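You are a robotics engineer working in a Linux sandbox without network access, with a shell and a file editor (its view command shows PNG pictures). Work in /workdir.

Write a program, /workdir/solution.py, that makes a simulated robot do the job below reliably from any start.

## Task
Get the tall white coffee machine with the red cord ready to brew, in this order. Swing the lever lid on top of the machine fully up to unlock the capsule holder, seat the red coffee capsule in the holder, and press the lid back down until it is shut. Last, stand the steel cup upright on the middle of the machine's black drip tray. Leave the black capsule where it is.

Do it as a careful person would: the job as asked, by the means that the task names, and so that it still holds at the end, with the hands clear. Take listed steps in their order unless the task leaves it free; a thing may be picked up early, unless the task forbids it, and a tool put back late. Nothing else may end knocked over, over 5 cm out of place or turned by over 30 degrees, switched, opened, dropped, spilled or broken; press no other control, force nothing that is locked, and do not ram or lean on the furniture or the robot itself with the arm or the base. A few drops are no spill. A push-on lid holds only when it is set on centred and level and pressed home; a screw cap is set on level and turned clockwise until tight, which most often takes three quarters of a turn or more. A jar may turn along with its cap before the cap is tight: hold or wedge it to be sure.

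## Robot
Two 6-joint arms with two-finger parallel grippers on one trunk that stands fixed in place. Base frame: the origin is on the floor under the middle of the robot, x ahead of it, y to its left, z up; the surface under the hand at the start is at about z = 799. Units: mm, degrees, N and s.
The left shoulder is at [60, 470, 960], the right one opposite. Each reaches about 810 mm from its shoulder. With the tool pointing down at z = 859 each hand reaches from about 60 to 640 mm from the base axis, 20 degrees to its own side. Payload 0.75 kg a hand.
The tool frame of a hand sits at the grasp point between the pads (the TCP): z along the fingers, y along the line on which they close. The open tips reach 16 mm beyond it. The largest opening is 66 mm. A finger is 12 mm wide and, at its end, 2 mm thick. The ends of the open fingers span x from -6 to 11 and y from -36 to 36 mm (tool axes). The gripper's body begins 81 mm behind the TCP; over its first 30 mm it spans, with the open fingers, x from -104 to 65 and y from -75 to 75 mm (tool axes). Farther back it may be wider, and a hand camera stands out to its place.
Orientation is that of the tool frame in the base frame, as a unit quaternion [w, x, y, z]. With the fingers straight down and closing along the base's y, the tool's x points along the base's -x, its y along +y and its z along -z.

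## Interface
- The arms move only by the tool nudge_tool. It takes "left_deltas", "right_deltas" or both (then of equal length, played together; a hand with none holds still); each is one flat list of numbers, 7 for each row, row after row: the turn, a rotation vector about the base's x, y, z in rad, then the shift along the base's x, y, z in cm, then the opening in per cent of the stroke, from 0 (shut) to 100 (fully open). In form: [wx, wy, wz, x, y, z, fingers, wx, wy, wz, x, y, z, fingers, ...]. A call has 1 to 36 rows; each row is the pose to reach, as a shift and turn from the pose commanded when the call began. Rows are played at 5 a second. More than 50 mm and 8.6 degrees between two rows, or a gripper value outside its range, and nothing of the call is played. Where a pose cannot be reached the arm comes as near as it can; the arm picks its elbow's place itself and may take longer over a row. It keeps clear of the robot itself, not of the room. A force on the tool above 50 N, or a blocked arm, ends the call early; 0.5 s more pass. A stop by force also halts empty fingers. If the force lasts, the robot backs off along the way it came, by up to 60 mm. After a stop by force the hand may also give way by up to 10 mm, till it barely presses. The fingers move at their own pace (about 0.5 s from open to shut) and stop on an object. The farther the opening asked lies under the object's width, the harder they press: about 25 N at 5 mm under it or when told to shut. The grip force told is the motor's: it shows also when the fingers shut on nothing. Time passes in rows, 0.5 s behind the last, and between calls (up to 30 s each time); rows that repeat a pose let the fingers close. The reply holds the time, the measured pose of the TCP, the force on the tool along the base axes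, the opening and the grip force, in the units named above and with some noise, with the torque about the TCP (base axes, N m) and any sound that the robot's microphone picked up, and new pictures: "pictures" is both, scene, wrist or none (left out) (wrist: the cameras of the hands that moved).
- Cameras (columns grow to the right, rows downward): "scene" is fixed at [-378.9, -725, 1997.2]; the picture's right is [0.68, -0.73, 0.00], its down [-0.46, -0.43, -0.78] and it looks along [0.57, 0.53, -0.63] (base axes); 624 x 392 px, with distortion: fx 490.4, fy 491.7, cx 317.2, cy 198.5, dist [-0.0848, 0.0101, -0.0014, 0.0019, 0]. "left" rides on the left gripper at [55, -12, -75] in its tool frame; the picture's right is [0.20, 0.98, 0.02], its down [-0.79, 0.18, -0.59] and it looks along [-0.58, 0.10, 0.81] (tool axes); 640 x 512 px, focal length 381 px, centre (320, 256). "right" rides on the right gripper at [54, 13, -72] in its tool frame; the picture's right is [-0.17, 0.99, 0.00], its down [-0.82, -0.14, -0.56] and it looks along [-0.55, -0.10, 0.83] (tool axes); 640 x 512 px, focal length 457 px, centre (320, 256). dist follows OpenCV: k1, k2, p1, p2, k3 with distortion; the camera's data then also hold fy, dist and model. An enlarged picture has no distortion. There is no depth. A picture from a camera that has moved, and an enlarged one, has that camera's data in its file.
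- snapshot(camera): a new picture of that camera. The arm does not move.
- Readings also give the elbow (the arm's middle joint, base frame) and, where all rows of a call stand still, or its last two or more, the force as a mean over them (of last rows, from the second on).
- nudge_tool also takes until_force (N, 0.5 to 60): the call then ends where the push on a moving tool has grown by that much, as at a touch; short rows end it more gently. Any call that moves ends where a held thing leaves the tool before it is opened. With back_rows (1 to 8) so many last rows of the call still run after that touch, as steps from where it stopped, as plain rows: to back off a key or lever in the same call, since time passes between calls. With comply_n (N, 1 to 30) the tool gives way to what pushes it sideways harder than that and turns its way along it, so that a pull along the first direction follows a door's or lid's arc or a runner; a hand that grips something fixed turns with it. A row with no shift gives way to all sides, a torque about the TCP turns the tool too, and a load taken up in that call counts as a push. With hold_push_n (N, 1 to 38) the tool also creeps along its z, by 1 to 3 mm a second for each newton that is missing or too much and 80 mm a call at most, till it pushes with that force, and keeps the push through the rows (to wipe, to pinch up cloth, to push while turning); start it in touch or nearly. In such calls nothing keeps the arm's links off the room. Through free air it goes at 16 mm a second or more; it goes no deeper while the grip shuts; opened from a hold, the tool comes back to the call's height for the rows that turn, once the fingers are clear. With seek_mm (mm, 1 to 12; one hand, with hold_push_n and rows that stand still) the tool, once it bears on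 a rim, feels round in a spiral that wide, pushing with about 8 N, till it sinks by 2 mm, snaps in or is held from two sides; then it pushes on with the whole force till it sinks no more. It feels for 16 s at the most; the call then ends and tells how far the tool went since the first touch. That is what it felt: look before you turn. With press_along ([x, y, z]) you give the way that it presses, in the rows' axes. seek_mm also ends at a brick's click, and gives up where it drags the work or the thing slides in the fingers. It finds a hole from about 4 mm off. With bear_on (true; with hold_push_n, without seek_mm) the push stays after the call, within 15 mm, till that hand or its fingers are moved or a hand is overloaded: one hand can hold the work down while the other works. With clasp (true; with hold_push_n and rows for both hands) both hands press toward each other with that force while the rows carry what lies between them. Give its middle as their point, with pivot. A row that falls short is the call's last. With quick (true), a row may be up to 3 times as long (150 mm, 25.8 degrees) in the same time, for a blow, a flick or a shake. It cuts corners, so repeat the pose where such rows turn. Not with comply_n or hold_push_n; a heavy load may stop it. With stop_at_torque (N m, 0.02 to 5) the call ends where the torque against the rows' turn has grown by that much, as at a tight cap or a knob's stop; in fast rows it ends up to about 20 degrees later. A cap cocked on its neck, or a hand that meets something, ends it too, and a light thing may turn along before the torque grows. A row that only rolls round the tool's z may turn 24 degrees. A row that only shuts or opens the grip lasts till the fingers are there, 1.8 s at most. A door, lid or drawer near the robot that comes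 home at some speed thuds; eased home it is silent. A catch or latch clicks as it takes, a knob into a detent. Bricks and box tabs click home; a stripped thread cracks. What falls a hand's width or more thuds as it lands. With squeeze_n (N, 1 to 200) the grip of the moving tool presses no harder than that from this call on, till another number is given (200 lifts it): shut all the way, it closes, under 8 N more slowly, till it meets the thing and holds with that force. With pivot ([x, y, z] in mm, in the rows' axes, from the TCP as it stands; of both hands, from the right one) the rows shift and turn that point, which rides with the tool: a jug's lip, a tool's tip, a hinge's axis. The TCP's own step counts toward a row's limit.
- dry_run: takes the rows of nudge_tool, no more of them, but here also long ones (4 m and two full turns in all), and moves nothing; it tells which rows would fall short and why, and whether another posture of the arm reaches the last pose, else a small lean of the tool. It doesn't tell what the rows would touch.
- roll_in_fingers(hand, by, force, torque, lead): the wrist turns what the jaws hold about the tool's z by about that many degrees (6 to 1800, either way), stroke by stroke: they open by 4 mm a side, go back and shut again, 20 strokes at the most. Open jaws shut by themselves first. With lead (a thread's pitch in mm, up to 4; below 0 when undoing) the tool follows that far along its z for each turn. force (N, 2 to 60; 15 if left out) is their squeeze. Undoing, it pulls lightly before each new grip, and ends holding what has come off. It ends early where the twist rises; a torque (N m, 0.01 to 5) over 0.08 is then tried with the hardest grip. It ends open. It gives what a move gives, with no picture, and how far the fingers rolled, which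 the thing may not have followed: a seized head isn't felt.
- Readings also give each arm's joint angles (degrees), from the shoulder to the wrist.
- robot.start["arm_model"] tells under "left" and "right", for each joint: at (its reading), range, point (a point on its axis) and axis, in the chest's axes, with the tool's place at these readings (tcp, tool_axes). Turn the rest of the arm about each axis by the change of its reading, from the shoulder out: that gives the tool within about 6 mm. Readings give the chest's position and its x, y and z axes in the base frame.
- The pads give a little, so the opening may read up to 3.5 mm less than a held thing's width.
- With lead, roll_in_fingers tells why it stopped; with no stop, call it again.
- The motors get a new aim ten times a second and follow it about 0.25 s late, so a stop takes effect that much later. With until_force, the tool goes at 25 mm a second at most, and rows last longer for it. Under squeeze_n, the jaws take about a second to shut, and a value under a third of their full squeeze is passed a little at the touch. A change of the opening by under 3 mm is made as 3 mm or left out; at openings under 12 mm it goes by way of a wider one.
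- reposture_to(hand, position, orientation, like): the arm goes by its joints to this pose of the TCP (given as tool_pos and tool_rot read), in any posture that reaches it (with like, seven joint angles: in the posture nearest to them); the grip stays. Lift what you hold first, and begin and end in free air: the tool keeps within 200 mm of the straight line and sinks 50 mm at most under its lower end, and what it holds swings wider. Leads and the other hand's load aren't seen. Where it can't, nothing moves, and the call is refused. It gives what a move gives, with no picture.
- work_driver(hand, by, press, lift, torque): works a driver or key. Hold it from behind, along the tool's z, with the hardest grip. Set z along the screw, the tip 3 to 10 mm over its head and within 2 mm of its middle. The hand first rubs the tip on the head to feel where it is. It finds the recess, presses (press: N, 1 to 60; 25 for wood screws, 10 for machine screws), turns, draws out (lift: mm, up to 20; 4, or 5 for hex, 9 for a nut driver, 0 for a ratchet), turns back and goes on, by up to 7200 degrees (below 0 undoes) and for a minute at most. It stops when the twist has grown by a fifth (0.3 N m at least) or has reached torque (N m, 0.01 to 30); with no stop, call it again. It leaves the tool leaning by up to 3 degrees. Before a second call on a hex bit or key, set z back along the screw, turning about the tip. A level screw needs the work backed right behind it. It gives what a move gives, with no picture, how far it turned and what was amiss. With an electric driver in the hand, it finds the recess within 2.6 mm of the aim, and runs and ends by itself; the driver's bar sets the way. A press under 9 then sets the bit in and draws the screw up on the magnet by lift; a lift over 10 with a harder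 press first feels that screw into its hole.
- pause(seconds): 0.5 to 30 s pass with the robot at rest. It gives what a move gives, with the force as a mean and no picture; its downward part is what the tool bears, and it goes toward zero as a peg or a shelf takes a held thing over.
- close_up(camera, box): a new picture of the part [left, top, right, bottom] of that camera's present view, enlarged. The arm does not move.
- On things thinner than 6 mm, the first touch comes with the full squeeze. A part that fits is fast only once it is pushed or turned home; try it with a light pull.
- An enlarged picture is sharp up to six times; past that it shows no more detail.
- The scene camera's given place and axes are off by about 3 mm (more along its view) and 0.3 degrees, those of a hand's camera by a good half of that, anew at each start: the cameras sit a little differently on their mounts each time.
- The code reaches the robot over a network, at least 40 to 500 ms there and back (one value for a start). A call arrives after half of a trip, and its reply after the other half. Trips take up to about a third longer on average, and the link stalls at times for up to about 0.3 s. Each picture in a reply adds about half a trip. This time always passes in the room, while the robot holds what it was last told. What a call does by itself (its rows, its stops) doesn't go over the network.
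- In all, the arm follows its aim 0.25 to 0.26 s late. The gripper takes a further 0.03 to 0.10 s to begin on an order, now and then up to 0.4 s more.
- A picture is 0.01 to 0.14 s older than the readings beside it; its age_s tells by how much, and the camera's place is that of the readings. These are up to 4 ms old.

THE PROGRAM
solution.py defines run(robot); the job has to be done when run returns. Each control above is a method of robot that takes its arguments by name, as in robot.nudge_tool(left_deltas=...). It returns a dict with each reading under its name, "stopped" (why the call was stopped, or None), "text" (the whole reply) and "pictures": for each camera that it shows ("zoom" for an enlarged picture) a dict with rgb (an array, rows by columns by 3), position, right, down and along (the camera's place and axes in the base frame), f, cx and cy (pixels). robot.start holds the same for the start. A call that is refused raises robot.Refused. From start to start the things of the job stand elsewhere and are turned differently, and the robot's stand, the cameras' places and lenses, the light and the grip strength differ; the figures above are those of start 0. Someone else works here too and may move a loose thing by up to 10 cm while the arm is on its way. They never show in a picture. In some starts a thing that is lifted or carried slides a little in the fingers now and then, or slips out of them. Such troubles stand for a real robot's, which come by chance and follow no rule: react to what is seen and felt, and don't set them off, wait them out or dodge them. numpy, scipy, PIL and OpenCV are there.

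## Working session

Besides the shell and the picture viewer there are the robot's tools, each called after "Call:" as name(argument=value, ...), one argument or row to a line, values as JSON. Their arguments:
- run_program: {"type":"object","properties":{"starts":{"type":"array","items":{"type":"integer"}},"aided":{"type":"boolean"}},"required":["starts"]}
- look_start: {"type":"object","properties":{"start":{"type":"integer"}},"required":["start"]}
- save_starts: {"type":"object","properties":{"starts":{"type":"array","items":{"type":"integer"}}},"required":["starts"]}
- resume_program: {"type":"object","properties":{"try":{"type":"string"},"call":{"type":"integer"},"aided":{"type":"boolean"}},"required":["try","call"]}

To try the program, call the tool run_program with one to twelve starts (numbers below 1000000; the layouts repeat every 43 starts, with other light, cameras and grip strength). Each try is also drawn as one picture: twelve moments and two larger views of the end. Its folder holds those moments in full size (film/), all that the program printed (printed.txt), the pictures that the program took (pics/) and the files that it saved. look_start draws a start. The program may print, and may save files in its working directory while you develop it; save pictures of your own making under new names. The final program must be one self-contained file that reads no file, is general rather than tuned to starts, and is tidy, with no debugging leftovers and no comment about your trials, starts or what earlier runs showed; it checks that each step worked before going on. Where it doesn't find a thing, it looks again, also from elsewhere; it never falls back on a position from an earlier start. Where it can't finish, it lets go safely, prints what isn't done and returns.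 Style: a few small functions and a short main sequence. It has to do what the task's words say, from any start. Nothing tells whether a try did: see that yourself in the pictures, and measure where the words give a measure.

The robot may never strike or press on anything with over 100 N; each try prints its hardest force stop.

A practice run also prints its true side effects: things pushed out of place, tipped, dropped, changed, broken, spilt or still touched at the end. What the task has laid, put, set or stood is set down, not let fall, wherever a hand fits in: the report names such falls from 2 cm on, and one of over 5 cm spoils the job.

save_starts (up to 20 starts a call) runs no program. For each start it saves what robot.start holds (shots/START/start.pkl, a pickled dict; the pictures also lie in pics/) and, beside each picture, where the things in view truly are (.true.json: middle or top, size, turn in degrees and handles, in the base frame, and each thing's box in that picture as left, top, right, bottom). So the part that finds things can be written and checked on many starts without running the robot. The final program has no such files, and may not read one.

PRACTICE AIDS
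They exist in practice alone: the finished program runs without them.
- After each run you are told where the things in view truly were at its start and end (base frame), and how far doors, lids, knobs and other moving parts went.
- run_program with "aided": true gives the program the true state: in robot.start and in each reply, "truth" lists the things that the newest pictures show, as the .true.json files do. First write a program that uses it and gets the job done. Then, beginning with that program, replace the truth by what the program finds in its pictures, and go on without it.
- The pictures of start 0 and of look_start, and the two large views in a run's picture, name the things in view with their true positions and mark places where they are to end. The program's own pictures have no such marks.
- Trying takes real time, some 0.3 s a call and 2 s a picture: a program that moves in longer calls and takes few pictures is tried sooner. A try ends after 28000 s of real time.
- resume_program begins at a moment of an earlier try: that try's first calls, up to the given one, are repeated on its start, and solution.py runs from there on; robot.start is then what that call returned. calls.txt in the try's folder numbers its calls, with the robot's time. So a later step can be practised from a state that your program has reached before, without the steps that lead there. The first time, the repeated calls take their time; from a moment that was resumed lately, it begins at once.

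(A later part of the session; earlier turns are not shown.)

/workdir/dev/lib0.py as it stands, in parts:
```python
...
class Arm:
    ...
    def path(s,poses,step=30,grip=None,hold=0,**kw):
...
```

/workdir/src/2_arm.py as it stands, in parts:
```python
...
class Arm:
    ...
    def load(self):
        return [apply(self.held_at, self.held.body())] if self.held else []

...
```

```bash
cd /workdir && cat src/1_base.py src/2_arm.py src/6_main.py
```

```text
"""Gets the capsule coffee machine ready: lid up, red capsule in, lid down, cup on the tray.

Units are mm and degrees, poses are 4x4 matrices. The scene camera finds things roughly; a hand's
camera then measures them from close by, which cancels the error in that arm's readings.
"""
from contextlib import suppress
from copy import copy
from itertools import product

import cv2
import numpy as np
from scipy.ndimage import map_coordinates
from scipy.optimize import least_squares
from scipy.spatial.transform import Rotation

X, Y, Z = np.eye(3)


class Trouble(Exception):
    """A step did not work out; it may be tried again."""


# ---------------------------------------------------------------- geometry

def shift(*offset):
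    pose = np.eye(4)
    pose[:3, 3] = np.hstack(offset)
    return pose


def turn(axis, angle=1):
    pose = np.eye(4)
    pose[:3, :3] = cv2.Rodrigues(np.radians(angle * np.asarray(axis, float)))[0]
    return pose


def about(pivot, motion):
    return shift(pivot) @ motion @ shift(-pivot)


def apply(pose, points):
    return np.asarray(points) @ pose[:3, :3].T + pose[:3, 3]


def rotation_between(start, end):
    return Rotation.from_matrix(end[:3, :3] @ start[:3, :3].T).as_rotvec(degrees=True)


def blend(start, end, part):
    """The pose that lies this part of the way from start to end."""
    swing = about(start[:3, 3], turn(rotation_between(start, end), part))
    return shift(part * (end - start)[:3, 3]) @ swing @ start


def distance(a, b):
    return np.linalg.norm((a - b)[:3, 3])


def heading_of(vector):
    return np.degrees(np.arctan2(vector[1], vector[0]))


def tilt_of(pose):
    return np.degrees(np.arccos(np.clip(pose[2, 2], -1, 1)))


def tool(point, heading, pitch):
    """A hand pose whose fingers point along heading, pitch degrees below level."""
    return shift(point) @ turn(Z, heading) @ turn(Y, 90 + pitch)


def slab(centre, half, radius=0.0, axis=2, steps=4):
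    """Corner points of a box whose edges along one axis are rounded."""
    i, j = [k for k in range(3) if k != axis]
    points = []
    for a, b, c in product((-1, 1), repeat=3):
        for angle in np.linspace(0, np.pi / 2, steps + 1 if radius else 1):
            point = np.zeros(3)
            point[i] = a * (half[i] - radius + radius * np.cos(angle))
            point[j] = b * (half[j] - radius + radius * np.sin(angle))
            point[axis] = c * half[axis]
            points.append(point)
    return np.unique(np.round(points, 3), axis=0) + centre


def ring(radius, height, count=32):
    angles = np.linspace(0, 2 * np.pi, count, endpoint=False)
    return np.c_[radius * np.cos(angles), radius * np.sin(angles), np.full(count, height)]


# ---------------------------------------------------------------- shapes
# The machine's frame: origin on the counter under its middle, x towards its back, z up.
# A part is (corners of a convex solid, +1 if darker than its surroundings, the way it faces).

TRAY = np.array([-77.0, 0, 67])
HOLDER = np.array([-50.0, 0, 305])
SEAT = HOLDER + 27 * Z
HOLDER_RIM = 318
HINGE = np.array([25.0, 0, 335])
LID_SHUT, LID_OPEN = 1.7, 100
HEAD = np.r_[slab((-32, 0, 257), (83, 60, 32), 40), slab((-32, 0, 257), (71, 48, 48), 28)]
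TAB = np.r_[slab((-110.3, 0, 346.5), (13, 17, 2.8), 2, axis=1, steps=2), slab((-90, 0, 343.7), (0, 17, 0))]
SKIRT = slab((-50, 0, 315), (38, 40, 9))
STRIPES = [(slab(TRAY + 8.88 * k * X, (2, 35.6, 0)), -1, Z) for k in range(-3, 4)]
BODY_PARTS = [(np.r_[slab((-76, -0.8, 65.4), (63, 65.2, 1.6), 48), slab((-76, 33, 65.4), (63, 31.4, 1.6), 31)], 1, Z),
              (slab((-116.3, 0, 272), (0, 17.7, 6.1)), 1, -X),
              (slab((-13.5, 60.5, 257), (30, 1, 36.3), 17, axis=1), 1, Y),
              (slab((-13.5, -60.5, 257), (30, 1, 36.3), 17, axis=1), 1, -Y)]
TAB_PARTS = [(TAB, 1, None)]
SHUT_PARTS = BODY_PARTS + TAB_PARTS
OPEN_PARTS = BODY_PARTS + [(slab(HOLDER + 6.3 * Z, (29.3, 29.3, 6.3), 1.5, steps=1), 1, None),
                           (slab((27.8, 0, 313.5), (11, 29, 8.5), 1.5, steps=1), 1, None)]

# The capsule's frame: origin in the middle of its flange. The cup's: in the middle of its rim.
CAPSULE_PARTS = [(np.r_[ring(19.5, -1), ring(19.5, 1)], 1, None),
                 (np.r_[ring(14, -25.8), ring(17.4, -1)], 1, None)]

# The finger on the tool's +y side, shut.
FINGER = np.array([(x, y, z) for xs, ys, z in [((-1, 9.5), (0, 2), 16), ((-21, 19), (5, 22), -35),
                                               ((-27, 28), (7, 26), -52), ((-20, 20), (8, 27), -62)]
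                   for x in xs for y in ys])


# ---------------------------------------------------------------- the arms

UPPER_ARM, FOREARM, HAND, ELBOW_KINK, STROKE = 305.85, 300.0, 199.7, 11.23, 66.0
JOINT_RANGE = np.array([(-165, -95, 26, -150, 14, -160), (165, 68, 172, 150, 121, 160)])
ERROR_AT_FIRST = np.array([2, 1, 1, 2.5, 2, 2, 15, 15, 10])
ERROR_DRIFT = np.array([0.05, 0.05, 0.1, 0.2, 0.3, 0.2, 2, 2, 2])


def strain(joints):
    """The degrees by which the arm's weight bends each joint, and by which friction holds it back."""
    wrist = turn(Y, joints[1] + joints[2]) @ turn(Z, joints[3])
    hand = (wrist @ turn(Y, joints[4]))[:3, 2]
    elbow = wrist[0, 2] + 0.22 * hand[0]
    shoulder = np.sin(np.radians(joints[1] + ELBOW_KINK)) + 0.78 * elbow
    _, bend, twist = np.cross(Z, hand) @ wrist[:3, :3]
    return (np.array([0, 1.02 * shoulder, 0.35 * elbow, 0.5 * twist, 0.22 * bend, 0]),
            np.array([0.15, 0.43 + 0.57 * abs(shoulder), 0.5, 0.16, 0.22, 0.18]))


def eased(rows):
    """The parts of a way that are done after each of a few more than so many rows."""
    speeds = np.convolve(np.ones(1 + int(rows)), (1, 3, 3, 1) if rows > 2 else (1,))
    return np.cumsum(speeds) / speeds.sum()


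class Arm:
    """One arm. Its readings are off by an error in each joint and in its base's place.

    That error is learned from what the hand's camera sees, and all poses here allow for it.
    """

    def __init__(self, robot, side):
        self.robot, self.side = robot, side
        self.sign = 1 if side == 'right' else -1
        self.shoulder = np.add(robot.start['arm_model'][side]['point'][1], robot.start['chest position'])
        self.error, self.variance = np.zeros(9), np.diag(ERROR_AT_FIRST ** 2)
        self.opening = STROKE
        self.held, self.held_at = None, None
        self.drag, self.trim, self.adrift = np.zeros(6), np.zeros(6), 0
        self.read(robot.start)
        self.goal = self.joints
        self.command = self.forward(self.joints - strain(self.joints)[0] / 2)
        picture = robot.start['pictures'][side]
        self.eye = apply(np.linalg.inv(self.reading), picture['position'])
        self.sight = np.asarray(picture['along']) @ self.reading[:3, :3]

    def read(self, reply):
        w, x, y, z = reply[self.side + '_tool_rot']
        self.reading = shift(reply[self.side + '_tool_pos'])
        self.reading[:3, :3] = Rotation.from_quat([x, y, z, w]).as_matrix()
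        self.joints = self.inverse(self.reading)
        self.gap, self.heard = reply[self.side + '_finger_gap'], reply.get('heard') or ''

    def forward(self, joints):
        upper = shift(self.shoulder) @ turn(Z, joints[0]) @ turn(Y, joints[1] + ELBOW_KINK)
        fore = upper @ shift(UPPER_ARM * Z) @ turn(Y, joints[2] - ELBOW_KINK) @ shift(FOREARM * Z)
        return fore @ turn(Z, joints[3]) @ turn(Y, joints[4]) @ turn(Z, joints[5]) @ shift(HAND * Z)

    def inverse(self, reading):
        wrist = apply(reading, -HAND * Z) - self.shoulder
        span = np.linalg.norm(wrist)
        lean, at_shoulder, at_wrist = np.degrees(np.arccos(np.clip(
            [wrist[2] / span, (UPPER_ARM ** 2 + span ** 2 - FOREARM ** 2) / (2 * UPPER_ARM * span),
             (FOREARM ** 2 + span ** 2 - UPPER_ARM ** 2) / (2 * FOREARM * span)], -1, 1)))
        hand = turn(Y, -lean - at_wrist) @ turn(Z, -heading_of(wrist)) @ reading
        return np.array([heading_of(wrist), lean - at_shoulder - ELBOW_KINK, at_shoulder + at_wrist + ELBOW_KINK,
                         heading_of(hand[:, 2]), tilt_of(hand), heading_of((-hand[2, 0], hand[2, 1]))])

    def at(self, joints, change=0):
        """Where the hand truly is at these joint readings."""
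        error = self.error + change
        return shift(error[6:]) @ self.forward(joints + error[:6])

    @property
    def pose(self):
        return self.at(self.joints)

    @property
    def load(self):
        return [apply(self.held_at, self.held.body())] if self.held else []

    def correct(self, motion, point, doubt):
        """Learns that what the camera saw round a point truly lies off by this motion (a Kalman filter).

        Doubt is how uncertain its three shifts and three turns are. Gives the motion that was adopted.
        """
        def effect(of):
            return np.r_[apply(of, point) - point, rotation_between(np.eye(4), of)]

        undo = np.linalg.inv(self.pose)
        slopes = np.transpose([100 * effect(self.at(self.joints, step / 100) @ undo) for step in np.eye(9)])
        variance = self.variance + np.diag(ERROR_DRIFT ** 2)
        gain = variance @ slopes.T @ np.linalg.inv(slopes @ variance @ slopes.T + np.diag(np.square(doubt)))
        self.error, self.variance = self.error + gain @ effect(motion), variance - gain @ slopes @ variance
        note('  correct', self.side[0], effect(motion), '->', self.error)  #D
        return self.pose @ undo

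    def solve(self, pose):
        return self.inverse(shift(-self.error[6:]) @ pose) - self.error[:6]

    def ease(self, pose):
        """By how many degrees the joints stay inside their range at this pose."""
        joints = self.solve(pose)
        return min((joints - JOINT_RANGE[0]).min(), (JOINT_RANGE[1] - joints).min())

    def drawn_in(self, joints, shoulder, rise):
        """These joints with the upper arm swung back to that angle and the hand raised."""
        back = max(0, min(joints[1] - shoulder, JOINT_RANGE[1, 2] - joints[2]))
        drawn = self.forward(joints + back * np.array([0, -1, 1, 0, 0, 0]))
        return self.inverse(shift(rise * Z) @ drawn).clip(*JOINT_RANGE)

    def bearing(self, point):
        return heading_of(point - self.shoulder)

    def span(self, point):
        return np.linalg.norm(point - self.shoulder)

    def play(self, commands, **options):
        """Sends commanded poses to the robot."""
        for first in range(0, len(commands), 36):
            batch = commands[first:first + 36]
            rows = [np.r_[np.radians(rotation_between(self.command, pose)), (pose - self.command)[:3, 3] / 10,
                          100 * self.opening / STROKE] for pose in batch]
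            reply = self.robot.nudge_tool(**{self.side + '_deltas': np.ravel(rows).tolist()}, **options)
            self.read(reply)
            self.command = batch[-1]
            if reply['stopped']:
                self.goal, self.command, self.drag, self.adrift = self.joints, self.reading, np.zeros(6), 3
                raise Trouble(f"the {self.side} arm was stopped: {reply['stopped']}")

    def follow(self, path, touching=False):
        """Moves along a path of joint angles, aiming ahead of each joint by its friction."""
        commands = [self.command]
        for joints in path:
            droop, friction = strain(joints)
            self.drag = np.clip(self.drag + (joints - self.goal) / 0.12, -1, 1)
            self.trim = self.trim * np.exp(-np.abs(joints - self.goal) / 15)
            self.goal = joints
            start, end = commands[-1], self.forward(joints + self.drag * (friction + self.trim) - droop)
            rows = 1 + int(max(distance(start, end) / 48, np.linalg.norm(rotation_between(start, end)) / 8.3))
            commands += [blend(start, end, (k + 1) / rows) for k in range(rows)]
        self.play(commands[1:])
        note('  mv', self.side[0], len(commands) - 1, self.pose[:3, 3], 'e', (self.reading - self.forward(self.goal))[:3, 3], 'q', self.joints.round().astype(int), 'F', np.array(DEV['calls'][-1][2][self.side + '_contact_force']).round().astype(int), self.gap)  #D
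        if touching:
            return
        if self.adrift:  # after a stop, only the next moves tell which pose the robot counts its rows from
            self.command = self.reading @ np.linalg.inv(self.forward(self.goal)) @ self.command
            self.adrift -= 1
        else:
            self.trim = np.clip(self.trim + 0.7 * self.drag * (self.goal - self.joints), -friction / 2, 0.4)
        self.goal = self.joints

    def line(self, *poses, speed=60, touching=False):
        """Moves the hand straight through these poses, at speed mm a second, easing in and out."""
        stops = [self.at(self.goal), *poses]
        rows = np.cumsum([0] + [max(distance(a, b) * 5 / speed, np.linalg.norm(rotation_between(a, b)) / 4, 0.01)
                                for a, b in zip(stops, poses)])
        path = []
        for part in np.interp(rows[-1] * eased(rows[-1]), rows, range(len(stops))):
            leg = min(int(part), len(poses) - 1)
            path.append(self.solve(blend(stops[leg], stops[leg + 1], part - leg)))
        return self.follow(path, touching)

    def settle(self, pose, speed=60, within=1.5):
        """Moves straight to a pose through free air, and makes up for what the arm falls short."""
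        for _ in range(3):
            self.line(pose, speed=speed)
            if distance(pose, self.pose) < within:
                break

    def swing(self, joints):
        """Moves smoothly to these joint angles."""
        start, pace = self.goal, 4 if self.held else 7
        rows = np.max(np.abs(joints - start) * (1.5, 1.2, 1, 0.6, 1, 0.6)) / pace
        self.follow([start + (joints - start) * part for part in eased(rows)])

    def relax(self):
        """Stays where it is and stops pressing on what it touches."""
        self.goal, self.drag = self.joints, np.zeros(6)
        self.follow([self.joints])

    def lower(self, pose, doubt):
        """Lowers the hand till its load is borne, which is within doubt of this pose."""
        self.line(shift(doubt * Z) @ pose, speed=40)
        lags = [self.pose[2, 3] - pose[2, 3] - doubt]
        for height in np.arange(doubt - 2.5, -doubt - 7, -2.5):
            self.line(shift(height * Z) @ pose, touching=True)
            lags.append(self.pose[2, 3] - pose[2, 3] - height)
            if lags[-1] > max(min(lags), -1) + 3.5:
                break
        self.relax()
        note('PUT', self.pose[2, 3] - pose[2, 3], np.array(lags))  #D

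    def fingers(self, opening, squeeze=200):
        self.opening = opening
        self.play([self.command] * 3, squeeze_n=squeeze)
        note('  fingers', opening, self.gap)  #D

    def finger_solids(self, gap):
        return [(FINGER + gap / 2 * Y) * (1, side, 1) for side in (1, -1)]

    def vantage(self, target, heading, dip, span):
        """The hand pose at which its camera looks down by dip at the target, span mm away."""
        pose = tool(target, heading, dip + np.degrees(np.arctan2(-self.sight[0], self.sight[2])))
        return pose @ shift(-self.eye - span * self.sight)

    def carrying(self, place, heading):
        """The hand pose with this heading at which the held thing is upright at that place."""
        grip = np.linalg.inv(self.held_at)
        return shift(place) @ turn(Z, heading + 90 - heading_of(grip[:, 1])) @ grip

    def look(self):
        self.read(self.robot.pause(seconds=0.5))
        view = View(self.robot.snapshot(camera=self.side)['pictures'][self.side])
        fingers = [apply(self.pose, solid) for solid in self.finger_solids(self.gap)]
        return view.moved(self.pose @ np.linalg.inv(self.reading)).behind(*fingers)


# ---------------------------------------------------------------- the job

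STEPS = [('swing the lid up', open_lid), ('seat the red capsule', seat_capsule),
         ('press the lid shut', shut_lid), ('stand the cup on the tray', stand_cup)]


def free_hand(work, arm):
    """Stands down what the hand still holds, lets go, backs off and parks it."""
    if arm.held:
        check_hold(arm)
        arm.line(shift(20 * Z) @ arm.pose @ shift(-20 * Z))
        put_down(work, arm, *handover_spot(work, arm))
    if arm.gap > arm.opening + 3:
        arm.fingers(STROKE)
    if work.hand_room(arm, arm.pose, arm.gap) < 15:
        arm.line(arm.pose @ shift(-50 * Z))
    work.park(arm)


def free_hands(work):
    for arm, _ in product((work.left, work.right), range(3)):
        with suppress(Trouble, ValueError, work.robot.Refused):
            free_hand(work, arm)


def attempt(work, name, step, tries=6):
    """Does a step, looking afresh after each mishap. Tells whether it worked."""
    for _ in range(tries):
        try:
            if not work.surveyed:
                survey(work)
            step(work)
            note('DONE', name)  #D
            return True
        except (Trouble, ValueError, work.robot.Refused) as trouble:
            print(f'Trying to {name}: {trouble}')
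            note('TROUBLE', trouble)  #D
            free_hands(work)
    return False


def run(robot):
    work, to_do = Workplace(robot), list(STEPS)
    while to_do and attempt(work, *to_do[0]):
        to_do.pop(0)
    free_hands(work)
    print('Not done: ' + ', '.join(name for name, _ in to_do) if to_do else 'The machine is ready to brew.')
```

```bash
cd /workdir && cat src/4_things.py; cat dev/hooks.py; cat build.sh
```

```text
class Capsule:
    """The red capsule: how it is recognised and held."""
    name = 'red capsule'
    radius, height, height_doubt = 19.5, 27.0, 2
    parts = CAPSULE_PARTS
    opening, squeeze, held_gaps, shows_in_hand = STROKE, 15, (24, 44), True
    pitches = (72, 45, 58)  # the hand's pitch, best first; the last fits into the machine

    def __init__(self):
        self.pose = None

    def candidates(self, view, machine):
        return [shift(place + 9 * Z) for place in red_spots(view, counter_grid(machine, 18), 3)]

    def shading(self, view):
        """A picture in which it shows dark, and a mask of what has its colour."""
        return view.channel((-0.8, 1, 0)), (view.channel((-0.5, 1, 0)) < -4) & (view.rgb[..., 0] > 40)

    def measure(self, view, guess, tilt):
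        """Its pose in this picture near the guess, or None. It may seem to lean by about tilt."""
        (image, mask), middle = self.shading(view), apply(guess, -9 * Z)
        scale = view.focal[0] / view.depth(middle)
        places = [view.eye + view.ray(pixel) * view.depth(middle)
                  for pixel, area in patches(mask) if 400 < area / scale ** 2 < 2600]
        if not places:
            return None
        centred = shift(min(places - middle, key=np.linalg.norm)) @ guess
        starts = [about(apply(pose, -9 * Z), turn(view.axes[0], lean)) @ pose
                  for lean in (0, -2 * tilt, 2 * tilt) for pose in (centred, guess)]
        reaches = tuple(max(3, round(scale * mm)) for mm in (5, 3.5, 2, 1, 0.7))
        spread = (7, 7, 7, tilt, tilt, 0.1)
        pose, share = best_match((fit(view, image, start, self.parts, spread, reaches) for start in starts), 0.9)
        return pose if share > 0.75 else None

    def grips(self, pitch):
        """Hand poses in its own frame that hold it across the flange."""
        return [tool(np.zeros(3), 0, pitch) @ shift(-2.5, 0, -2)]

    def body(self):
        return np.r_[ring(19.5, 0, 8), ring(13, -27, 8)]


class BlackCapsule(Capsule):
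    """The capsule that the hands have to keep clear of."""
    name = 'black capsule'

    def candidates(self, view, machine):
        return [shift(place + 9 * Z) for place in dark_discs(view, counter_grid(machine, 18), 11, 36, 4, 0.4)]

    def shading(self, view):
        image = view.channel((0.8, 0.2, 0))
        return image, image < 0.45 * np.nanmedian(image)


class Cup:
    """The steel cup. It is too wide for the fingers, so they pinch its wall."""
    name = 'steel cup'
    opening, squeeze, held_gaps, shows_in_hand = 50, 12, (1, 22), False
    pitches = (65, 55, 36, 45)
    wall, height_doubt = 2.0, 20

    def __init__(self):
        self.pose = None
        self.radius, self.height = 34.5, 80.0

    @property
    def parts(self):
        return [(ring(self.radius - self.wall, 0), 1, None)]

    def candidates(self, view, machine):
        places = counter_grid(machine, self.height)
        places = places[view.eye[2] - places[:, 2] > 0.4 * np.linalg.norm(view.eye - places, axis=1)]
        for solid in (HEAD, slab(TRAY, (70, 70, 0), 40)):
            places = places[~covered(view, apply(machine, solid), places)]
        return [shift(place) for place in dark_discs(view, places, 24, 46, 7, 0.05)]

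    def measure(self, view, guess, tilt):
        """Its pose in this picture near the guess, or None. It may seem to lean by about tilt."""
        image = view.grey()
        scale = view.focal[0] / view.depth(guess[:3, 3])
        starts = align(view, image, guess, self.parts, min(32 * scale, 66)), guess
        spread = 3 * (view.depth(guess[:3, 3]) / 8,) + (tilt, tilt, 0.1)
        pose, share = best_match((fit(view, image, start, self.parts, spread, (10, 8, 5, 3)) for start in starts), 0.9)
        return pose if share > 0.65 else None

    def grips(self, pitch):
        """Hand poses in its own frame that pinch the wall to the left or to the right."""
        chord = 22 / np.tan(np.radians(pitch - 15)) + 8
        inner = self.radius - self.wall
        across = (np.sqrt(max(inner ** 2 - chord ** 2 / 4, 200)) + self.radius) / 2
        return [tool((chord / 2 - 8, side * across, -22), 0, pitch) @ shift(-9.5, 0, -16) for side in (1, -1)]

    def body(self):
        return np.concatenate([ring(self.radius, -self.height * k / 2, 12) for k in range(3)])


# ---------------------------------------------------------------- the workplace

# What the hands keep clear of, in the machine's frame: (middle, half sizes, corner radius).
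MACHINE_BLOCKS = [((0, 0, 33), (145, 75, 33), 45), ((75, 0, 130), (85, 50, 130), 15),
                  ((-32, 0, 257), (84, 62, 48), 40), ((-117, 0, 243), (4, 28, 9), 0),
                  ((-78, 0, 204), (8, 8, 10), 8), ((400, 0, 500), (240, 2000, 1000), 0)]
LID_BLOCK = ((-45, 0, 331), (80, 50, 26), 30)
ROBOT_STAND = ((0, 0, 425), (195, 610, 425), 0)
# Points on the gripper's rail, its two cameras and the wrist, in the tool frame.
HAND_BODY = np.array(list(product((-22, 22), (-75, -38, 0, 38, 75), (-76, -106)))
                     + list(product((45, 66), (-22, 22), (-68, -86)))
                     + [(x, y, z) for x, z in ((-103, -92), (-82, -102), (-62, -112), (-110, -122))
                        for y in (-21, 0, 21)]
                     + list(product((-35, 40), (-35, 35), (-140, -200, -240))))
# Ways round obstacles, shortest first: (the upper arm's angle at most, rise of the hand).
DETOURS = [(90, 0), (90, 30), (90, 65), (20, 0), (90, 110), (0, 0), (-20, 0), (-20, 110), (-40, 0), (-60, 0)]


def block_distance(points, middle, half, radius):
    beyond = np.abs(points - middle) - half
    flat = beyond[:, :2] + radius
    sides = np.c_[np.linalg.norm(flat.clip(0), axis=1) + flat.max(1).clip(None, 0) - radius, beyond[:, 2]]
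    return (np.linalg.norm(sides.clip(0), axis=1) + sides.max(1).clip(None, 0)).min()


class Workplace:
    """The robot, what it knows of the machine and the loose things, and its ways among them."""

    def __init__(self, robot):
        self.robot = robot
        self.arms = self.right, self.left = Arm(robot, 'right'), Arm(robot, 'left')
        self.things = self.capsule, self.cup, self.spare = Capsule(), Cup(), BlackCapsule()
        self.machine, self.lid, self.surveyed = None, 0, False
        self.scene = View(robot.start['pictures']['scene'])

    @property
    def slant(self):
        """1 or -1: which way the right hand has to veer from its arm to face the machine."""
        return np.copysign(1, heading_of(self.machine[:, 0]) - self.right.bearing(self.machine[:3, 3]))

    def place_machine(self, seen):
        """Takes the machine to stand upright where it was seen."""
        self.machine = shift(apply(seen, TRAY)) @ turn(Z, heading_of(seen[:, 0])) @ shift(-TRAY)
        note('  machine', self.machine[:3, 3], heading_of(seen[:, 0]))  #D

    def lid_pose(self, angle):
        return self.machine @ about(HINGE, turn(Y, angle))

    def overview(self):
        self.scene = View(self.robot.snapshot(camera='scene')['pictures']['scene'])
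        return self.scene

    def close_up(self, point, half_size):
        size = np.array(self.scene.rgb.shape[1::-1])
        half = np.clip(half_size * self.scene.focal[0] / self.scene.depth(point), 30, 190) * size / size[1]
        middle = np.clip(self.scene.pixels(point), half, size - half)
        box = np.r_[middle - half, middle + half].astype(int).tolist()
        return View(self.robot.close_up(camera='scene', box=box)['pictures']['zoom'])

    def room(self, points, but=None):
        """How far these points are from the nearest obstacle, leaving out the counter and one thing."""
        gaps = [block_distance(points, *ROBOT_STAND)]
        gaps += [block_distance(points, arm.shoulder - 50 * Z, (75, 75, 90), 75) for arm in self.arms]
        for thing in self.things:
            if thing is not but and thing.pose is not None:
                half = (thing.radius, thing.radius, thing.height / 2)
                gaps.append(block_distance(apply(np.linalg.inv(thing.pose), points), -half[2] * Z, half, half[0]))
        if self.machine is not None:
            local = apply(np.linalg.inv(self.machine), points)
            gaps += [block_distance(local, *block) for block in MACHINE_BLOCKS]
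            gaps.append(block_distance(apply(np.linalg.inv(self.lid_pose(self.lid)), points), *LID_BLOCK))
        return min(gaps)

    def hand_room(self, arm, pose, gap, but=None, load=()):
        """How far the hand, with the points of its load, is from the nearest obstacle or the counter."""
        fingers = np.concatenate(arm.finger_solids(gap))
        points = apply(pose, np.vstack([HAND_BODY, fingers, (fingers + np.roll(fingers, -4, 0)) / 2, *load]))
        above = np.inf if self.machine is None else points[:, 2].min() - self.machine[2, 3]
        return min(self.room(points, but), above + 5)

    def shortfall(self, arm, route):
        """By how much a route of joint angles comes too near to things, or takes a load off the counter."""
        poses = np.array([arm.at(at) for a, b in zip(route, route[1:]) for at in np.linspace(a, b, 14)])
        rooms = np.array([self.hand_room(arm, pose, arm.gap, arm.held, arm.load) for pose in poses])
        wanted = [min(30, *(rooms[end] - 2 + distance(pose, poses[end]) / 15 for end in (0, -1))) for pose in poses]
        lack = max(wanted - rooms)
        if arm.held:
            depths = apply(np.linalg.inv(self.machine), poses[:, :3, 3])[:, 0]
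            lack = max(lack, (min(depths[0], depths[-1], -230) - depths.min()) / 10 - 1)
        return lack

    def travel(self, arm, joints):
        """Swings the arm to these joints, raising it and drawing it in as far as it takes to pass everything."""
        routes = []
        for out, back in sorted(product(range(len(DETOURS)), repeat=2), key=sum):
            stops = [arm.drawn_in(end, *DETOURS[k]) for end, k in ((arm.joints, out), (joints, back)) if k]
            routes.append([arm.joints, *stops, joints])
        route, _ = best_match(((route, -self.shortfall(arm, route)) for route in routes), 0)
        note(' travel', arm.side, [k for k, r in zip(sorted(product(range(len(DETOURS)), repeat=2), key=sum), routes) if r is route], -_)  #D
        for stop in route[1:]:
            if np.abs(stop - arm.joints).max() > 2:
                arm.swing(stop)

    def reach(self, arm, pose):
        if arm.ease(pose) < -8:
            raise Trouble(f'the {arm.side} hand cannot get to {pose[:3, 3].round()}')
        self.travel(arm, arm.solve(pose))

    def park(self, arm, outward=0):
        """Folds the arm back over the robot's stand, turned outward by so many degrees."""
        self.travel(arm, np.array([-arm.sign * outward, -62, 147, 0, 75, 0.0]))

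    def uncover(self, point):
        """Parks each arm where it doesn't hide this point from the scene camera."""
        sight = np.linspace(point, self.scene.eye, 60)
        for arm in self.arms:
            def margin(outward):
                links = apply(shift(arm.shoulder) @ turn(Z, -arm.sign * outward),
                              [(-230, 0, 200), (-80, 0, 210), (60, 0, 220), (190, 0, 170), (130, 0, 60)])
                return min(np.linalg.norm(sight[:, None] - links, axis=2).min(), 190) - abs(outward) / 10
            self.park(arm, max((0, -35, 35, 70, 105), key=margin))

    def look_out(self, arm, bearing):
        """A picture of the counter in this direction, taken with the hand raised high."""
        arm.opening = STROKE
        self.travel(arm, np.array([bearing, -36, 96, 0, 108, 0.0]))
        return arm.look()

    def outlooks(self):
        """Pictures to look for the machine in: the scene with the arm here and there, then from the hand."""
        for outward in (-self.right.joints[0], 105, -35, 35):
            self.park(self.right, outward)
            yield self.overview()
        for bearing in (15, -40):
            yield self.look_out(self.right, bearing)

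    def find_machine(self):
        parts = BODY_PARTS if self.lid > 2 else SHUT_PARTS
        for wide in self.outlooks():
            for rough in machine_candidates(wide)[:3]:
                view, tilt = (self.close_up(apply(rough, (-45, 0, 190)), 210), 0.2) if wide is self.scene else (wide, 3)
                guesses = [rough @ about(-60 * X, turn(Z, angle)) for angle in (0, -14, 14)]
                spread = (20, 20, 8, tilt, tilt, 8)
                pose, share = best_match((fit_machine(view, guess, parts, 24, spread) for guess in guesses), 0.88)
                note('scene machine', pose[:3, 3], heading_of(pose[:, 0]), share)  #D
                if share > 0.7:
                    return self.place_machine(pose)
        if self.machine is None:
            raise Trouble('the coffee machine was not found')

    def glimpse(self, thing, view, tilt):
        """The thing's pose on the counter as this picture of a hand's camera shows it, or None."""
        for guess in thing.candidates(view, self.machine)[:3]:
            seen = thing.measure(view, guess, tilt)
            if seen is not None and distance(seen, guess) < view.depth(guess[:3, 3]) / 7:
                return seen
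        return None

    def spot(self, thing):
        """The thing's pose on the counter as the scene camera shows it now, or None."""
        view = self.overview()
        for guess in thing.candidates(view, self.machine):
            pose = thing.measure(self.close_up(guess[:3, 3], 100), guess, 0.2)
            if pose is not None:
                stretch = (guess[2, 3] - view.eye[2]) / (pose[2, 3] - view.eye[2])
                note('spot', thing.name, view.eye + stretch * (pose[:3, 3] - view.eye), 'stretch%', 100 * stretch)  #D
                if 0.85 < stretch < 1.15:
                    if thing is self.cup:
                        thing.radius = thing.wall + stretch * (thing.radius - thing.wall)
                    return shift(view.eye + stretch * (pose[:3, 3] - view.eye))
        return None


# ======== development hooks
import pickle, time, re, traceback
np.set_printoptions(suppress=True, linewidth=250)
DEV = dict(n=0, t=0, truth={}, ov=0, calls=[])
def note(*a):
    s = ' '.join(str(np.round(x, 2 if abs(x) < 1 else 1)) if isinstance(x, float) else str(np.round(x, 1)) if isinstance(x, np.ndarray) else str(x) for x in a)
    s = re.sub(r'(?<=\S) +', ' ', s).replace('[ ', '[').replace('. ', ' ').replace('.]', ']')
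    open('log.txt', 'a').write(f"{DEV['n']} {s}\n")
def tru(name):
    return ' | '.join(' '.join(f'{k[0]}={t[k]}'.replace('.0', '').replace(',', '') for k in ('centre', 'top', 'tilt', 'now', 'at') if k in t) for t in DEV['truth'].get(name.replace('red ', 'coffee '), []))
def keep(tag, *a): DEV.setdefault('keep', []).append((DEV['n'], tag, pickle.loads(pickle.dumps(a))))
def vw(v): return dict(rgb=v.raw, eye=v.eye, axes=v.axes, focal=v.focal, centre=v.centre, dist=v.dist, hidden=np.packbits(v.hidden))
class Spy:
    def __init__(s, robot):
        s._r = robot; s.start = robot.start; s.Refused = robot.Refused; s._t(robot.start)
    def _t(s, r):
        T = r.get('truth') or []
        for t in T: DEV['truth'][t['name']] = [{**u, 'at': DEV['n']} for u in T if u['name'] == t['name']]
        if T: DEV.setdefault('all', {})[DEV['n']] = T
    def __getattr__(s, name):
        f = getattr(s._r, name)
        def g(**k):
            r = f(**k); DEV['n'] += 1; s._t(r); DEV['t'] = r.get('time_s', DEV['t'])
            extra = {a: b for a, b in r.items() if not re.match(r'(left|right)(_| joints)|chest|time_s|text|truth|pictures|stops so far|[\d.]+ times', a) and b}
            if extra: note('  !!', name, extra)
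            if 'time_s' in r: DEV['calls'].append((name, k, {a: b for a, b in r.items() if a not in ('pictures', 'truth', 'text')}))
            return r
        return g
_fit = fit
def fit(view, image, pose, parts, spread, reaches=(12, 8, 5, 3)):
    out, share = _fit(view, image, pose, parts, spread, reaches)
    if len(parts) < 4 or reaches == ():
        im = np.ascontiguousarray((view.rgb * np.where(view.hidden, 1, 1)[..., None] + view.hidden[..., None] * np.array([0, 0, 50])).clip(0, 255).astype('u1'))
        for u in view.pixels(contour(view, out, parts)[0]): cv2.circle(im, (int(u[0] + .5), int(u[1] + .5)), 1, (0, 255, 0), -1)
        cv2.putText(im, '%d %.2f' % (DEV['n'], share), (5, 40), 0, .8, (255, 255, 0), 2); DEV['ov'] += 1
        cv2.imwrite('ov_%03d_%03d.jpg' % (DEV['n'], DEV['ov']), im[..., ::-1])
    return out, share
_run = run
def run(robot):
    try: _run(Spy(robot))
    except Exception as e: note('CRASH', traceback.format_exc()); print('CRASH', repr(e))
    finally:
        note('END t', DEV['t']); pickle.dump(DEV['calls'], open('calls.pkl', 'wb')); pickle.dump((DEV.get('all'), DEV.get('keep')), open('truth.pkl', 'wb'))
#!/bin/bash
# build.sh [final | extra files]
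cd /workdir
if [ "$1" = final ]; then cat src/[1-9]_*.py | grep -v '#D$' > solution.py; else cat src/[1-9]_*.py "$@" dev/hooks.py > solution.py; fi
python3 -m py_compile solution.py && rm -rf __pycache__
```

```bash
cd /workdir && cat src/3_vision.py; ls runs | tail -30; ls runs/055_start448; cat runs/055_start448/printed.txt; sed -n 180,215p runs/055_start448/calls.txt | cut -c1-220
```

```text
# ---------------------------------------------------------------- fitting shapes to pictures

class View:
    """One picture, its camera, and the parts of it that are known to be hidden."""

    def __init__(self, picture):
        self.rgb = cv2.GaussianBlur(np.asarray(picture['rgb'], np.float32), (0, 0), 0.8)
        self.raw = cv2.imencode('.png', np.asarray(picture['rgb'], np.uint8))[1]  #D
        self.eye = np.array(picture['position'], float)
        self.axes = np.array([picture['right'], picture['down'], picture['along']])
        self.focal = np.array([picture['f'], picture.get('fy', picture['f'])])
        self.centre = np.array([picture['cx'], picture['cy']]) - 0.5
        self.dist = np.array(picture.get('dist', np.zeros(5)), float)
        self.hidden = np.zeros(self.rgb.shape[:2], bool)

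    def moved(self, motion):
        """The same picture, with the camera's place corrected by this motion."""
        view = copy(self)
        view.eye, view.axes = apply(motion, self.eye), self.axes @ motion[:3, :3].T
        return view

    def behind(self, *solids):
        """The same picture, without what these convex solids cover."""
        view, hidden = copy(self), self.hidden.astype(np.uint8)
        for solid in solids:
            hull = cv2.convexHull(self.pixels(solid).astype(np.int32))
            cv2.fillConvexPoly(hidden, hull, 1)
            cv2.polylines(hidden, [hull], True, 1, 24)
        view.hidden = hidden > 0
        return view

    def depth(self, points):
        return (np.asarray(points) - self.eye) @ self.axes[2]

    def pixels(self, points):
        local = (np.asarray(points) - self.eye) @ self.axes.T
        x, y = (local[..., k] / np.maximum(local[..., 2], 5) for k in (0, 1))
        k1, k2, p1, p2, k3 = self.dist
        r = np.minimum(x * x + y * y, 3)
        gain = 1 + r * (k1 + r * (k2 + r * k3)) + 2 * p1 * y + 2 * p2 * x
        return np.stack([x * gain + p2 * r, y * gain + p1 * r], -1) * self.focal + self.centre

    def ray(self, pixel):
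        """The step in space for each mm of depth, through this pixel."""
        flat = ((np.asarray(pixel) - self.centre) / self.focal).reshape(1, 1, 2)
        return np.append(cv2.undistortPoints(flat, np.eye(3), self.dist), 1) @ self.axes

    def channel(self, weights):
        return np.where(self.hidden, np.nan, self.rgb @ np.float32(weights))

    def grey(self):
        return self.channel((0, 0.4, 0.6))


def sample(image, pixels):
    return map_coordinates(image, [pixels[..., 1], pixels[..., 0]], order=1, cval=np.nan)


def covered(view, solid, points):
    """Which points fall, in the picture, on this convex solid."""
    hull = cv2.convexHull(view.pixels(solid).astype(np.float32))
    return np.array([cv2.pointPolygonTest(hull, tuple(p), True) > -1 for p in view.pixels(points)], bool)


def outline(view, solid, spacing):
    """Points on a convex solid's silhouette, with their outward normals in the picture."""
    pixels = view.pixels(solid)
    first = cv2.convexHull(pixels.astype(np.float32), returnPoints=False)[:, 0]
    second = np.roll(first, -1)
    sides = pixels[second] - pixels[first]
    lengths = np.linalg.norm(sides, axis=1) + 1e-9
    ends = np.cumsum(lengths)
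    stations = np.linspace(0, ends[-1], int(np.clip(ends[-1] / spacing, 18, 160)), endpoint=False)
    k = np.searchsorted(ends, stations, side='right')
    left = ((ends[k] - stations) / lengths[k])[:, None]
    return solid[first[k]] * left + solid[second[k]] * (1 - left), sides[k, ::-1] * (1, -1) / lengths[k, None]


def contour(view, pose, parts):
    """The visible outline points of all parts, with normals that point from dark to bright."""
    points, normals = [np.zeros((0, 3))], [np.zeros((0, 2))]
    for corners, sign, facing in parts:
        solid = apply(pose, corners)
        sight = view.eye - solid.mean(0)
        if facing is not None and sight @ pose[:3, :3] @ facing < 0.25 * np.linalg.norm(sight):
            continue
        on, out = outline(view, solid, 4 if sign > 0 else 12)
        seen = sample(view.hidden.astype(np.float32), view.pixels(on)) == 0
        if parts is CAPSULE_PARTS:
            seen &= ~covered(view, apply(pose, next(c for c, _, _ in parts if c is not corners)), on)
        elif facing is Z:
            seen &= ~covered(view, apply(pose, HEAD), on)
        points.append(on[seen])
        normals.append(sign * out[seen])
    return np.concatenate(points), np.concatenate(normals)


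def find_edges(image, pixels, normals, reach):
    """How far along each normal the picture turns brighter; NaN where it doesn't."""
    steps = np.arange(-reach - 1, reach + 1.01, 0.25)
    profile = sample(image, pixels[:, None] + steps[:, None] * normals[:, None])
    slope = np.nan_to_num(profile[:, 6:] - profile[:, :-6]) / 1.5
    peak = (slope[:, 1:-1] >= slope[:, 2:]) & (slope[:, 1:-1] >= slope[:, :-2]) & (slope[:, 1:-1] > 3)
    merit = peak * slope[:, 1:-1] * np.exp(-0.5 * (steps[4:-4] / reach) ** 2)
    return np.where(peak.any(1), steps[4:-4][merit.argmax(1)], np.nan)


def adjust(view, pose, points, misfit, spread, tolerance):
    """Moves pose, by about spread (3 shifts, 3 turns) at most, till the points' misfit is least."""
    def motion(x):
        return shift(x[:3] * spread[:3]) @ about(points.mean(0), turn(x[3:] * spread[3:]))

    def residuals(x):
        miss = misfit(view.pixels(apply(motion(x), points))).ravel() / tolerance
        return np.r_[np.sign(miss) * np.sqrt(np.log1p(miss ** 2)), x]

    return motion(least_squares(residuals, np.zeros(6), ftol=1e-4).x) @ pose


def fit(view, image, pose, parts, spread, reaches=(12, 8, 5, 3)):
    """Draws the parts' outlines onto the picture's edges. Gives the pose and the share that match."""
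    for reach in reaches + (None,):
        points, normals = contour(view, pose, parts)
        pixels = view.pixels(points)
        offsets = find_edges(image, pixels, normals, reach or 6)
        found = np.isfinite(offsets)
        if found.sum() < 16:
            return pose, 0.0
        if reach is None:
            return pose, np.mean(np.abs(offsets) < 2)
        edges, across = (pixels + offsets[:, None] * normals)[found], normals[found]
        pose = adjust(view, pose, points[found], lambda p: ((p - edges) * across).sum(1), spread, reach / 4)


def align(view, image, pose, parts, span):
    """A first match for fit: slides the outlines up to span pixels over the picture."""
    points, normals = contour(view, pose, parts)
    if len(points) < 16:
        return pose
    level = np.log(cv2.GaussianBlur(image, (0, 0), 2) + 25)
    slides = np.array(list(product(np.arange(-span, span + 1, 3), repeat=2)))[:, None]
    pixels = view.pixels(points)
    matches = []
    for roll, scale in product((-4, 0, 4), (0.95, 1, 1.05)):
        placed = scale * (pixels - pixels.mean(0)) @ turn(Z, roll)[:2, :2] + pixels.mean(0)
        some, step = placed[::2] + slides, 4 * normals[::2]
        contrast = np.nan_to_num(sample(level, some + step) - sample(level, some - step), nan=0.2)
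        merit = np.clip(contrast, -1, 0.6).mean(1)
        matches.append((merit.max(), placed + slides[merit.argmax()]))
    goal = max(matches, key=lambda match: match[0])[1]
    swing = np.cross(view.ray(pixels.mean(0)), view.ray(goal.mean(0))) / np.sum(view.ray(goal.mean(0)) ** 2)
    motion = about(view.eye, turn(np.degrees(swing)))
    return adjust(view, motion @ pose, apply(motion, points), lambda p: p - goal, (8, 8, 8, 3, 3, 3), 20)


def best_match(matches, enough):
    """The best of these (candidate, merit) pairs; the search ends at the first that is good enough."""
    best = (None, -np.inf)
    for match in matches:
        best = max(best, match, key=lambda m: m[1])
        if best[1] > enough:
            break
    return best


def peaks(places, scores, apart, count):
    """Indices of the best places that lie apart from each other."""
    scores, best = np.nan_to_num(scores, nan=-np.inf), []
    for _ in range(min(count, len(places))):
        best.append(scores.argmax())
        scores[np.linalg.norm(places - places[best[-1]], axis=1) < apart] = -np.inf
    return best


# ---------------------------------------------------------------- recognising things

def machine_likeness(view, white, places, heading):
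    """For each place, how well a dark tray and side panels on a white body show there."""
    def shade(points):
        pixels = view.pixels(places[:, None] + apply(turn(Z, heading), points))
        return np.nan_to_num(sample(white, pixels), nan=0.4)

    def contrast(bright, dark):
        return np.quantile(shade(bright), 0.35, axis=1) - np.quantile(shade(dark), 0.65, axis=1)

    merit = contrast(slab(TRAY - 6 * Z, (69, 72, 0), 44, steps=3), ring(48, 0, 10) + TRAY)
    merit += 0.5 * contrast(ring(30, 352, 6) - 45 * X, [TAB.mean(0)])
    for side in (-1, 1):
        panel = np.array([-13.5, 61 * side, 257])
        around = panel + [(-45, 0, -15), (-45, 0, 15), (-65, 0, 0), (42, 0, -15), (42, 0, 15)]
        sight = view.eye - places - 257 * Z
        facing = sight @ turn(Z, heading)[:3, 1] * side / np.linalg.norm(sight, axis=1)
        merit += np.clip(facing, 0, 0.6) * contrast(around, panel + ring(18, 0, 5)[:, [0, 2, 1]])
    return merit


def machine_candidates(view):
    """Rough poses at which the machine may stand on the counter, facing the robot; best first."""
    white = (view.rgb / np.percentile(view.rgb, 97, axis=(0, 1))).min(2).clip(0, 0.9)

    def search(xs, ys, headings, count):
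        places = np.array(list(product(xs, ys, [800.0])))
        merit = np.array([machine_likeness(view, white, places, heading) for heading in headings])
        return [(places[k], headings[merit[:, k].argmax()], merit[:, k].max())
                for k in peaks(places, merit.max(0), 60, count)]

    near = np.arange(-24, 25, 3)
    found = [search(place[0] + near, place[1] + near, heading + near[3:-3], 1)[0] for place, heading, _ in
             search(np.arange(250, 900, 12), np.arange(-1150, 300, 12), np.arange(-72, 49, 12), 6)]
    return [shift(place) @ turn(Z, heading) for place, heading, _ in sorted(found, key=lambda f: -f[2])]


def fit_machine(view, guess, parts, span, spread):
    """The machine's pose near the guess, and the share of its outlines that match the picture."""
    image = view.grey()
    pose, _ = fit(view, image, align(view, image, guess, parts, span), parts, spread, (12, 12, 8, 5))
    pose, _ = fit(view, image, pose, parts + STRIPES, spread, (3, 3))
    return fit(view, image, pose, parts, spread, ())


def counter_grid(machine, height):
    """Points at this height over the stretch of counter that lies before the robot."""
    grid = apply(machine, list(product(np.arange(-380, 130, 4), np.arange(-300, 1000, 4), [height])))
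    return grid[grid[:, 0] > 150]


def dark_discs(view, places, inner, outer, count, contrast):
    """The places at which a dark disc stands out most from a brighter ring around it."""
    level = np.log(view.channel((0.8, 0.2, 0)) + 15)
    inside = sample(level, view.pixels(places[:, None] + np.r_[ring(inner, 0, 10), ring(inner / 2, 0, 3)]))
    around = sample(level, view.pixels(places[:, None] + ring(outer, 0, 16)))
    merit = np.quantile(around, 0.2, axis=1) - np.quantile(inside, 0.7, axis=1)
    return [places[k] for k in peaks(places, merit, outer, count) if merit[k] > contrast]


def red_spots(view, places, count):
    """The places that are much redder than a ring around them."""
    redness = np.log((view.rgb[..., 0] + 8) / (view.rgb[..., 1] + 8))
    inside = sample(redness, view.pixels(places[:, None] + ring(10, 0, 8)))
    around = sample(redness, view.pixels(places[:, None] + ring(45, 0, 12)))
    merit = np.median(inside, axis=1) - np.quantile(around, 0.8, axis=1)
    return [places[k] for k in peaks(places, merit, 50, count) if merit[k] > 0.15]


def patches(mask):
    """Middle and area of each patch in the mask."""
    borders, _ = cv2.findContours(mask.astype(np.uint8), cv2.RETR_EXTERNAL, cv2.CHAIN_APPROX_SIMPLE)
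    moments = [cv2.moments(cv2.convexHull(border)) for border in borders]
    return [(np.array([m['m10'], m['m01']]) / m['m00'], m['m00']) for m in moments if m['m00'] > 6]
053_start427
053_start428
053_start429
054_start430
054_start431
054_start432
054_start433
054_start434
054_start435
054_start436
054_start437
054_start438
054_start439
054_start440
054_start441
055_start442
055_start443
055_start444
055_start445
055_start446
055_start447
055_start448
055_start449
055_start450
055_start451
055_start452
055_start453
056_start448
057_start448
058_start448
calls.txt
film
film.png
pics
printed.txt
solution.py
Trying to stand the cup on the tray: the steel cup does not stand where it was expected
Trying to stand the cup on the tray: the right arm was stopped: stopped in row 10 (right hand): the held thing left the tool; the commanded pose is now the measured one
Trying to stand the cup on the tray: the right arm was stopped: stopped in row 7 (right hand): the held thing left the tool; the commanded pose is now the measured one
Trying to stand the cup on the tray: the steel cup does not stand where it was expected
Trying to stand the cup on the tray: the steel cup does not stand where it was expected
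Trying to stand the cup on the tray: the steel cup does not stand where it was expected
Not done: stand the cup on the tray
180 328.8 s nudge_tool
181 329.8 s nudge_tool
182 331.0 s pause
183 331.3 s snapshot
184 333.0 s nudge_tool
185 335.2 s nudge_tool
186 336.1 s nudge_tool
187 337.2 s nudge_tool
188 341.4 s nudge_tool
189 343.4 s nudge_tool
190 344.6 s pause
191 344.9 s snapshot
192 348.4 s nudge_tool
193 350.7 s nudge_tool
194 354.8 s nudge_tool
195 358.4 s nudge_tool
196 359.7 s pause
197 360.0 s snapshot
198 360.6 s snapshot
199 361.2 s close_up
200 361.8 s close_up
201 362.2 s close_up
202 362.7 s close_up
203 363.2 s close_up
204 363.7 s close_up
205 364.1 s close_up
206 368.0 s nudge_tool
207 368.3 s snapshot
208 368.9 s close_up
209 369.4 s close_up
210 369.9 s close_up
211 370.4 s close_up
212 370.9 s close_up
213 371.4 s close_up
214 371.9 s close_up
215 376.5 s nudge_tool
```

```bash
cd /workdir && cat > dev/gaps.py <<'E'
import pickle,glob,sys,os
for d in sorted(glob.glob('runs/0[3-5]*')):
    f=d+'/calls.pkl'
    if not os.path.exists(f): continue
    try: C=pickle.load(open(f,'rb'))
    except Exception as e: continue
    for side in ('left','right'):
        seq=None
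        for name,k,r in C:
            if name!='nudge_tool' or side+'_deltas' not in k: continue
            op=k[side+'_deltas'][-1]; g=r[side+'_finger_gap']
            if k.get('squeeze_n')==12 and op==0: seq=[g]
            elif seq is not None:
                if op>0 or r['stopped']:
                    if r['stopped']: seq.append('STOP')
                    nums=[s for s in seq if s!='STOP']
                    print(d[5:],side[0],'%.1f'%(max(nums)-min(nums)),*seq); seq=None
                else: seq.append(g)
E
python3 dev/gaps.py > dev/gaps.txt; wc -l dev/gaps.txt; sort -k3 -n -r dev/gaps.txt | head -40 | cut -c1-170; echo; grep STOP dev/gaps.txt | cut -c1-170; awk '{print int($3*2)/2}' dev/gaps.txt | sort -n | uniq -c
```

```text
97 dev/gaps.txt
043_start389 r 5.1 10.6 5.9 5.7 5.7 5.7 5.7 5.7 5.7 5.7 5.7 5.7 5.5
034_start362 r 4.7 9.3 4.6 4.6 4.6 4.6 4.6 4.6 4.6 4.6 4.6 4.6 4.6
032_start312 r 4.6 9.8 5.2 5.2 5.2 5.2 5.2 5.2 5.2 5.2 5.2 5.2 5.2 5.2 5.2
043_start379 r 3.4 7.6 4.9 4.6 4.6 4.6 4.6 4.6 4.6 4.6 4.6 4.2 4.6 4.6
033_start314 r 2.7 7.2 4.5 4.5 4.5 4.5 4.5 4.5 4.5 4.5 4.5 4.5 4.5
032_start307 r 2.6 9.0 6.6 6.4 6.4 6.4 6.4 6.4 6.4 6.4 6.4 6.4 6.4
041_start371 r 2.1 7.0 6.6 6.3 6.3 6.3 4.9 4.9 4.9 4.9
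032_start310 l 2.0 4.5 2.5 2.5 2.5 2.5 2.8 2.5
043_start391 r 1.8 6.3 4.8 4.6 4.6 4.6 4.6 4.6 4.6 4.6 4.6 4.6 4.6 4.5
043_start383 r 1.7 7.1 5.8 5.4 5.4 5.4 5.4 5.4 5.4 5.4 5.4 5.8 5.8
034_start365 r 1.7 6.1 4.8 4.4 4.4 4.4 4.4 4.4 4.4 4.4 4.4 4.4
034_start361 r 1.6 6.6 5.0 5.0 5.0 5.0 5.0 5.0 5.0 5.0 5.0 5.0 5.0 5.0
043_start379 l 1.5 4.9 4.9 3.8 3.4 3.4 3.4 3.4
043_start388 r 1.4 6.4 5.0 5.0 5.0 5.0 5.0 5.0 5.0 5.0 5.0 5.0 5.0 5.2 5.2
043_start384 r 1.4 6.4 7.0 5.8 5.8 5.8 5.8 5.8 5.8 5.8 5.8 5.8 5.8 5.6
041_start377 r 1.1 5.9 5.2 4.8 4.8 4.8 4.8 4.8 4.8 4.8 4.8 4.8 4.8 4.8
041_start374 r 1.1 7.6 6.5 6.5 6.5 6.5 6.5 6.5 6.5 6.5 6.5 6.5 6.5 6.5 6.5
034_start358 r 1.1 7.6 7.2 7.0 7.0 6.5 6.5 6.5 6.5 6.5 6.5 6.5 6.5 6.5
043_start380 r 1.0 7.0 6.2 6.2 6.2 6.0 6.0 6.0 6.0 6.0 6.0 6.0
032_start303 r 1.0 9.2 8.6 8.6 8.6 8.6 8.6 8.6 8.6 8.6 8.2 8.2
032_start302 r 1.0 6.2 5.2 5.2 5.2 5.2 5.2 5.2 5.2 5.2 5.2 5.2 5.2 5.2
041_start368 r 0.9 6.6 5.7 5.7 5.7 5.7 5.7 5.7 5.7 5.7 5.7 5.7 5.7 5.7 5.7
034_start367 r 0.9 8.1 7.3 7.3 7.2 7.2 7.2 7.2 7.2 7.2 7.2 7.2
034_start362 l 0.9 3.8 3.5 2.9 2.9 2.9 2.9 2.9 2.9
034_start356 r 0.9 7.0 6.2 6.1 6.1 6.1 6.1 6.1 6.1 6.1 6.1 6.1 6.1
032_start305 r 0.9 7.7 7.0 7.0 7.0 6.8 6.8 6.8 6.8 6.8 6.8 6.8 6.8
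043_start384 l 0.8 3.6 3.6 2.8 2.8 2.8 3.0 3.2 3.2
041_start376 r 0.8 6.0 6.0 6.0 5.2 5.2 5.2 5.2 5.2 5.2 5.2 5.2 5.2 5.2
041_start375 r 0.8 7.0 6.5 6.5 6.5 6.2 6.2 6.2 6.2 6.2 6.2 6.2 6.2 6.2 6.2
041_start372 r 0.8 6.7 6.3 5.9 5.9 5.9 5.9 5.9 5.9 5.9 5.9 5.9 5.9 5.9
034_start366 r 0.8 5.8 5.8 5.2 5.0 5.0 5.0 5.0 5.0 5.0 5.0 5.0 5.0 5.0
034_start360 r 0.8 9.3 8.6 8.6 8.5 8.5 8.5 8.5 8.5 8.5 8.5 8.5
032_start310 r 0.8 5.0 5.0 5.0 4.5 4.2 4.2 4.2 4.2 4.2 4.2 4.2 4.2 4.2
032_start304 r 0.8 8.6 8.2 8.2 8.2 8.2 8.2 8.2 8.2 8.2 8.2 8.2 8.2 7.8
041_start374 l 0.7 5.0 4.7 4.7 4.7 5.0 5.0 5.0 5.4 5.4
041_start371 l 0.7 5.2 4.9 4.5 4.5 4.5 4.5 4.5 4.5 4.5 4.5
041_start363 l 0.7 4.4 4.4 4.4 4.1 4.1 4.1 4.1 4.1 4.1 4.1 3.7
032_start308 l 0.7 4.5 4.2 3.8 3.8 3.8 3.8 3.8 3.8 3.8 3.8 3.8
034_start357 r 0.6 6.8 6.6 6.4 6.4 6.4 6.4 6.4 6.4 6.4 6.4 6.4 6.2 6.2
032_start309 l 0.6 3.1 2.8 2.5 2.5 2.5 2.5 2.5 2.5 2.5

033_start310 l 0.0 3.0 3.0 STOP
034_start358 r 0.2 7.0 6.8 STOP
044_start13 r 0.0 57.5 STOP
045_start41 r 0.0 18.4 STOP
050_start39 r 0.0 4.0 4.0 STOP
     55 0
     21 0.5
      8 1
      5 1.5
      2 2
      2 2.5
      1 3
      2 4.5
      1 5
```

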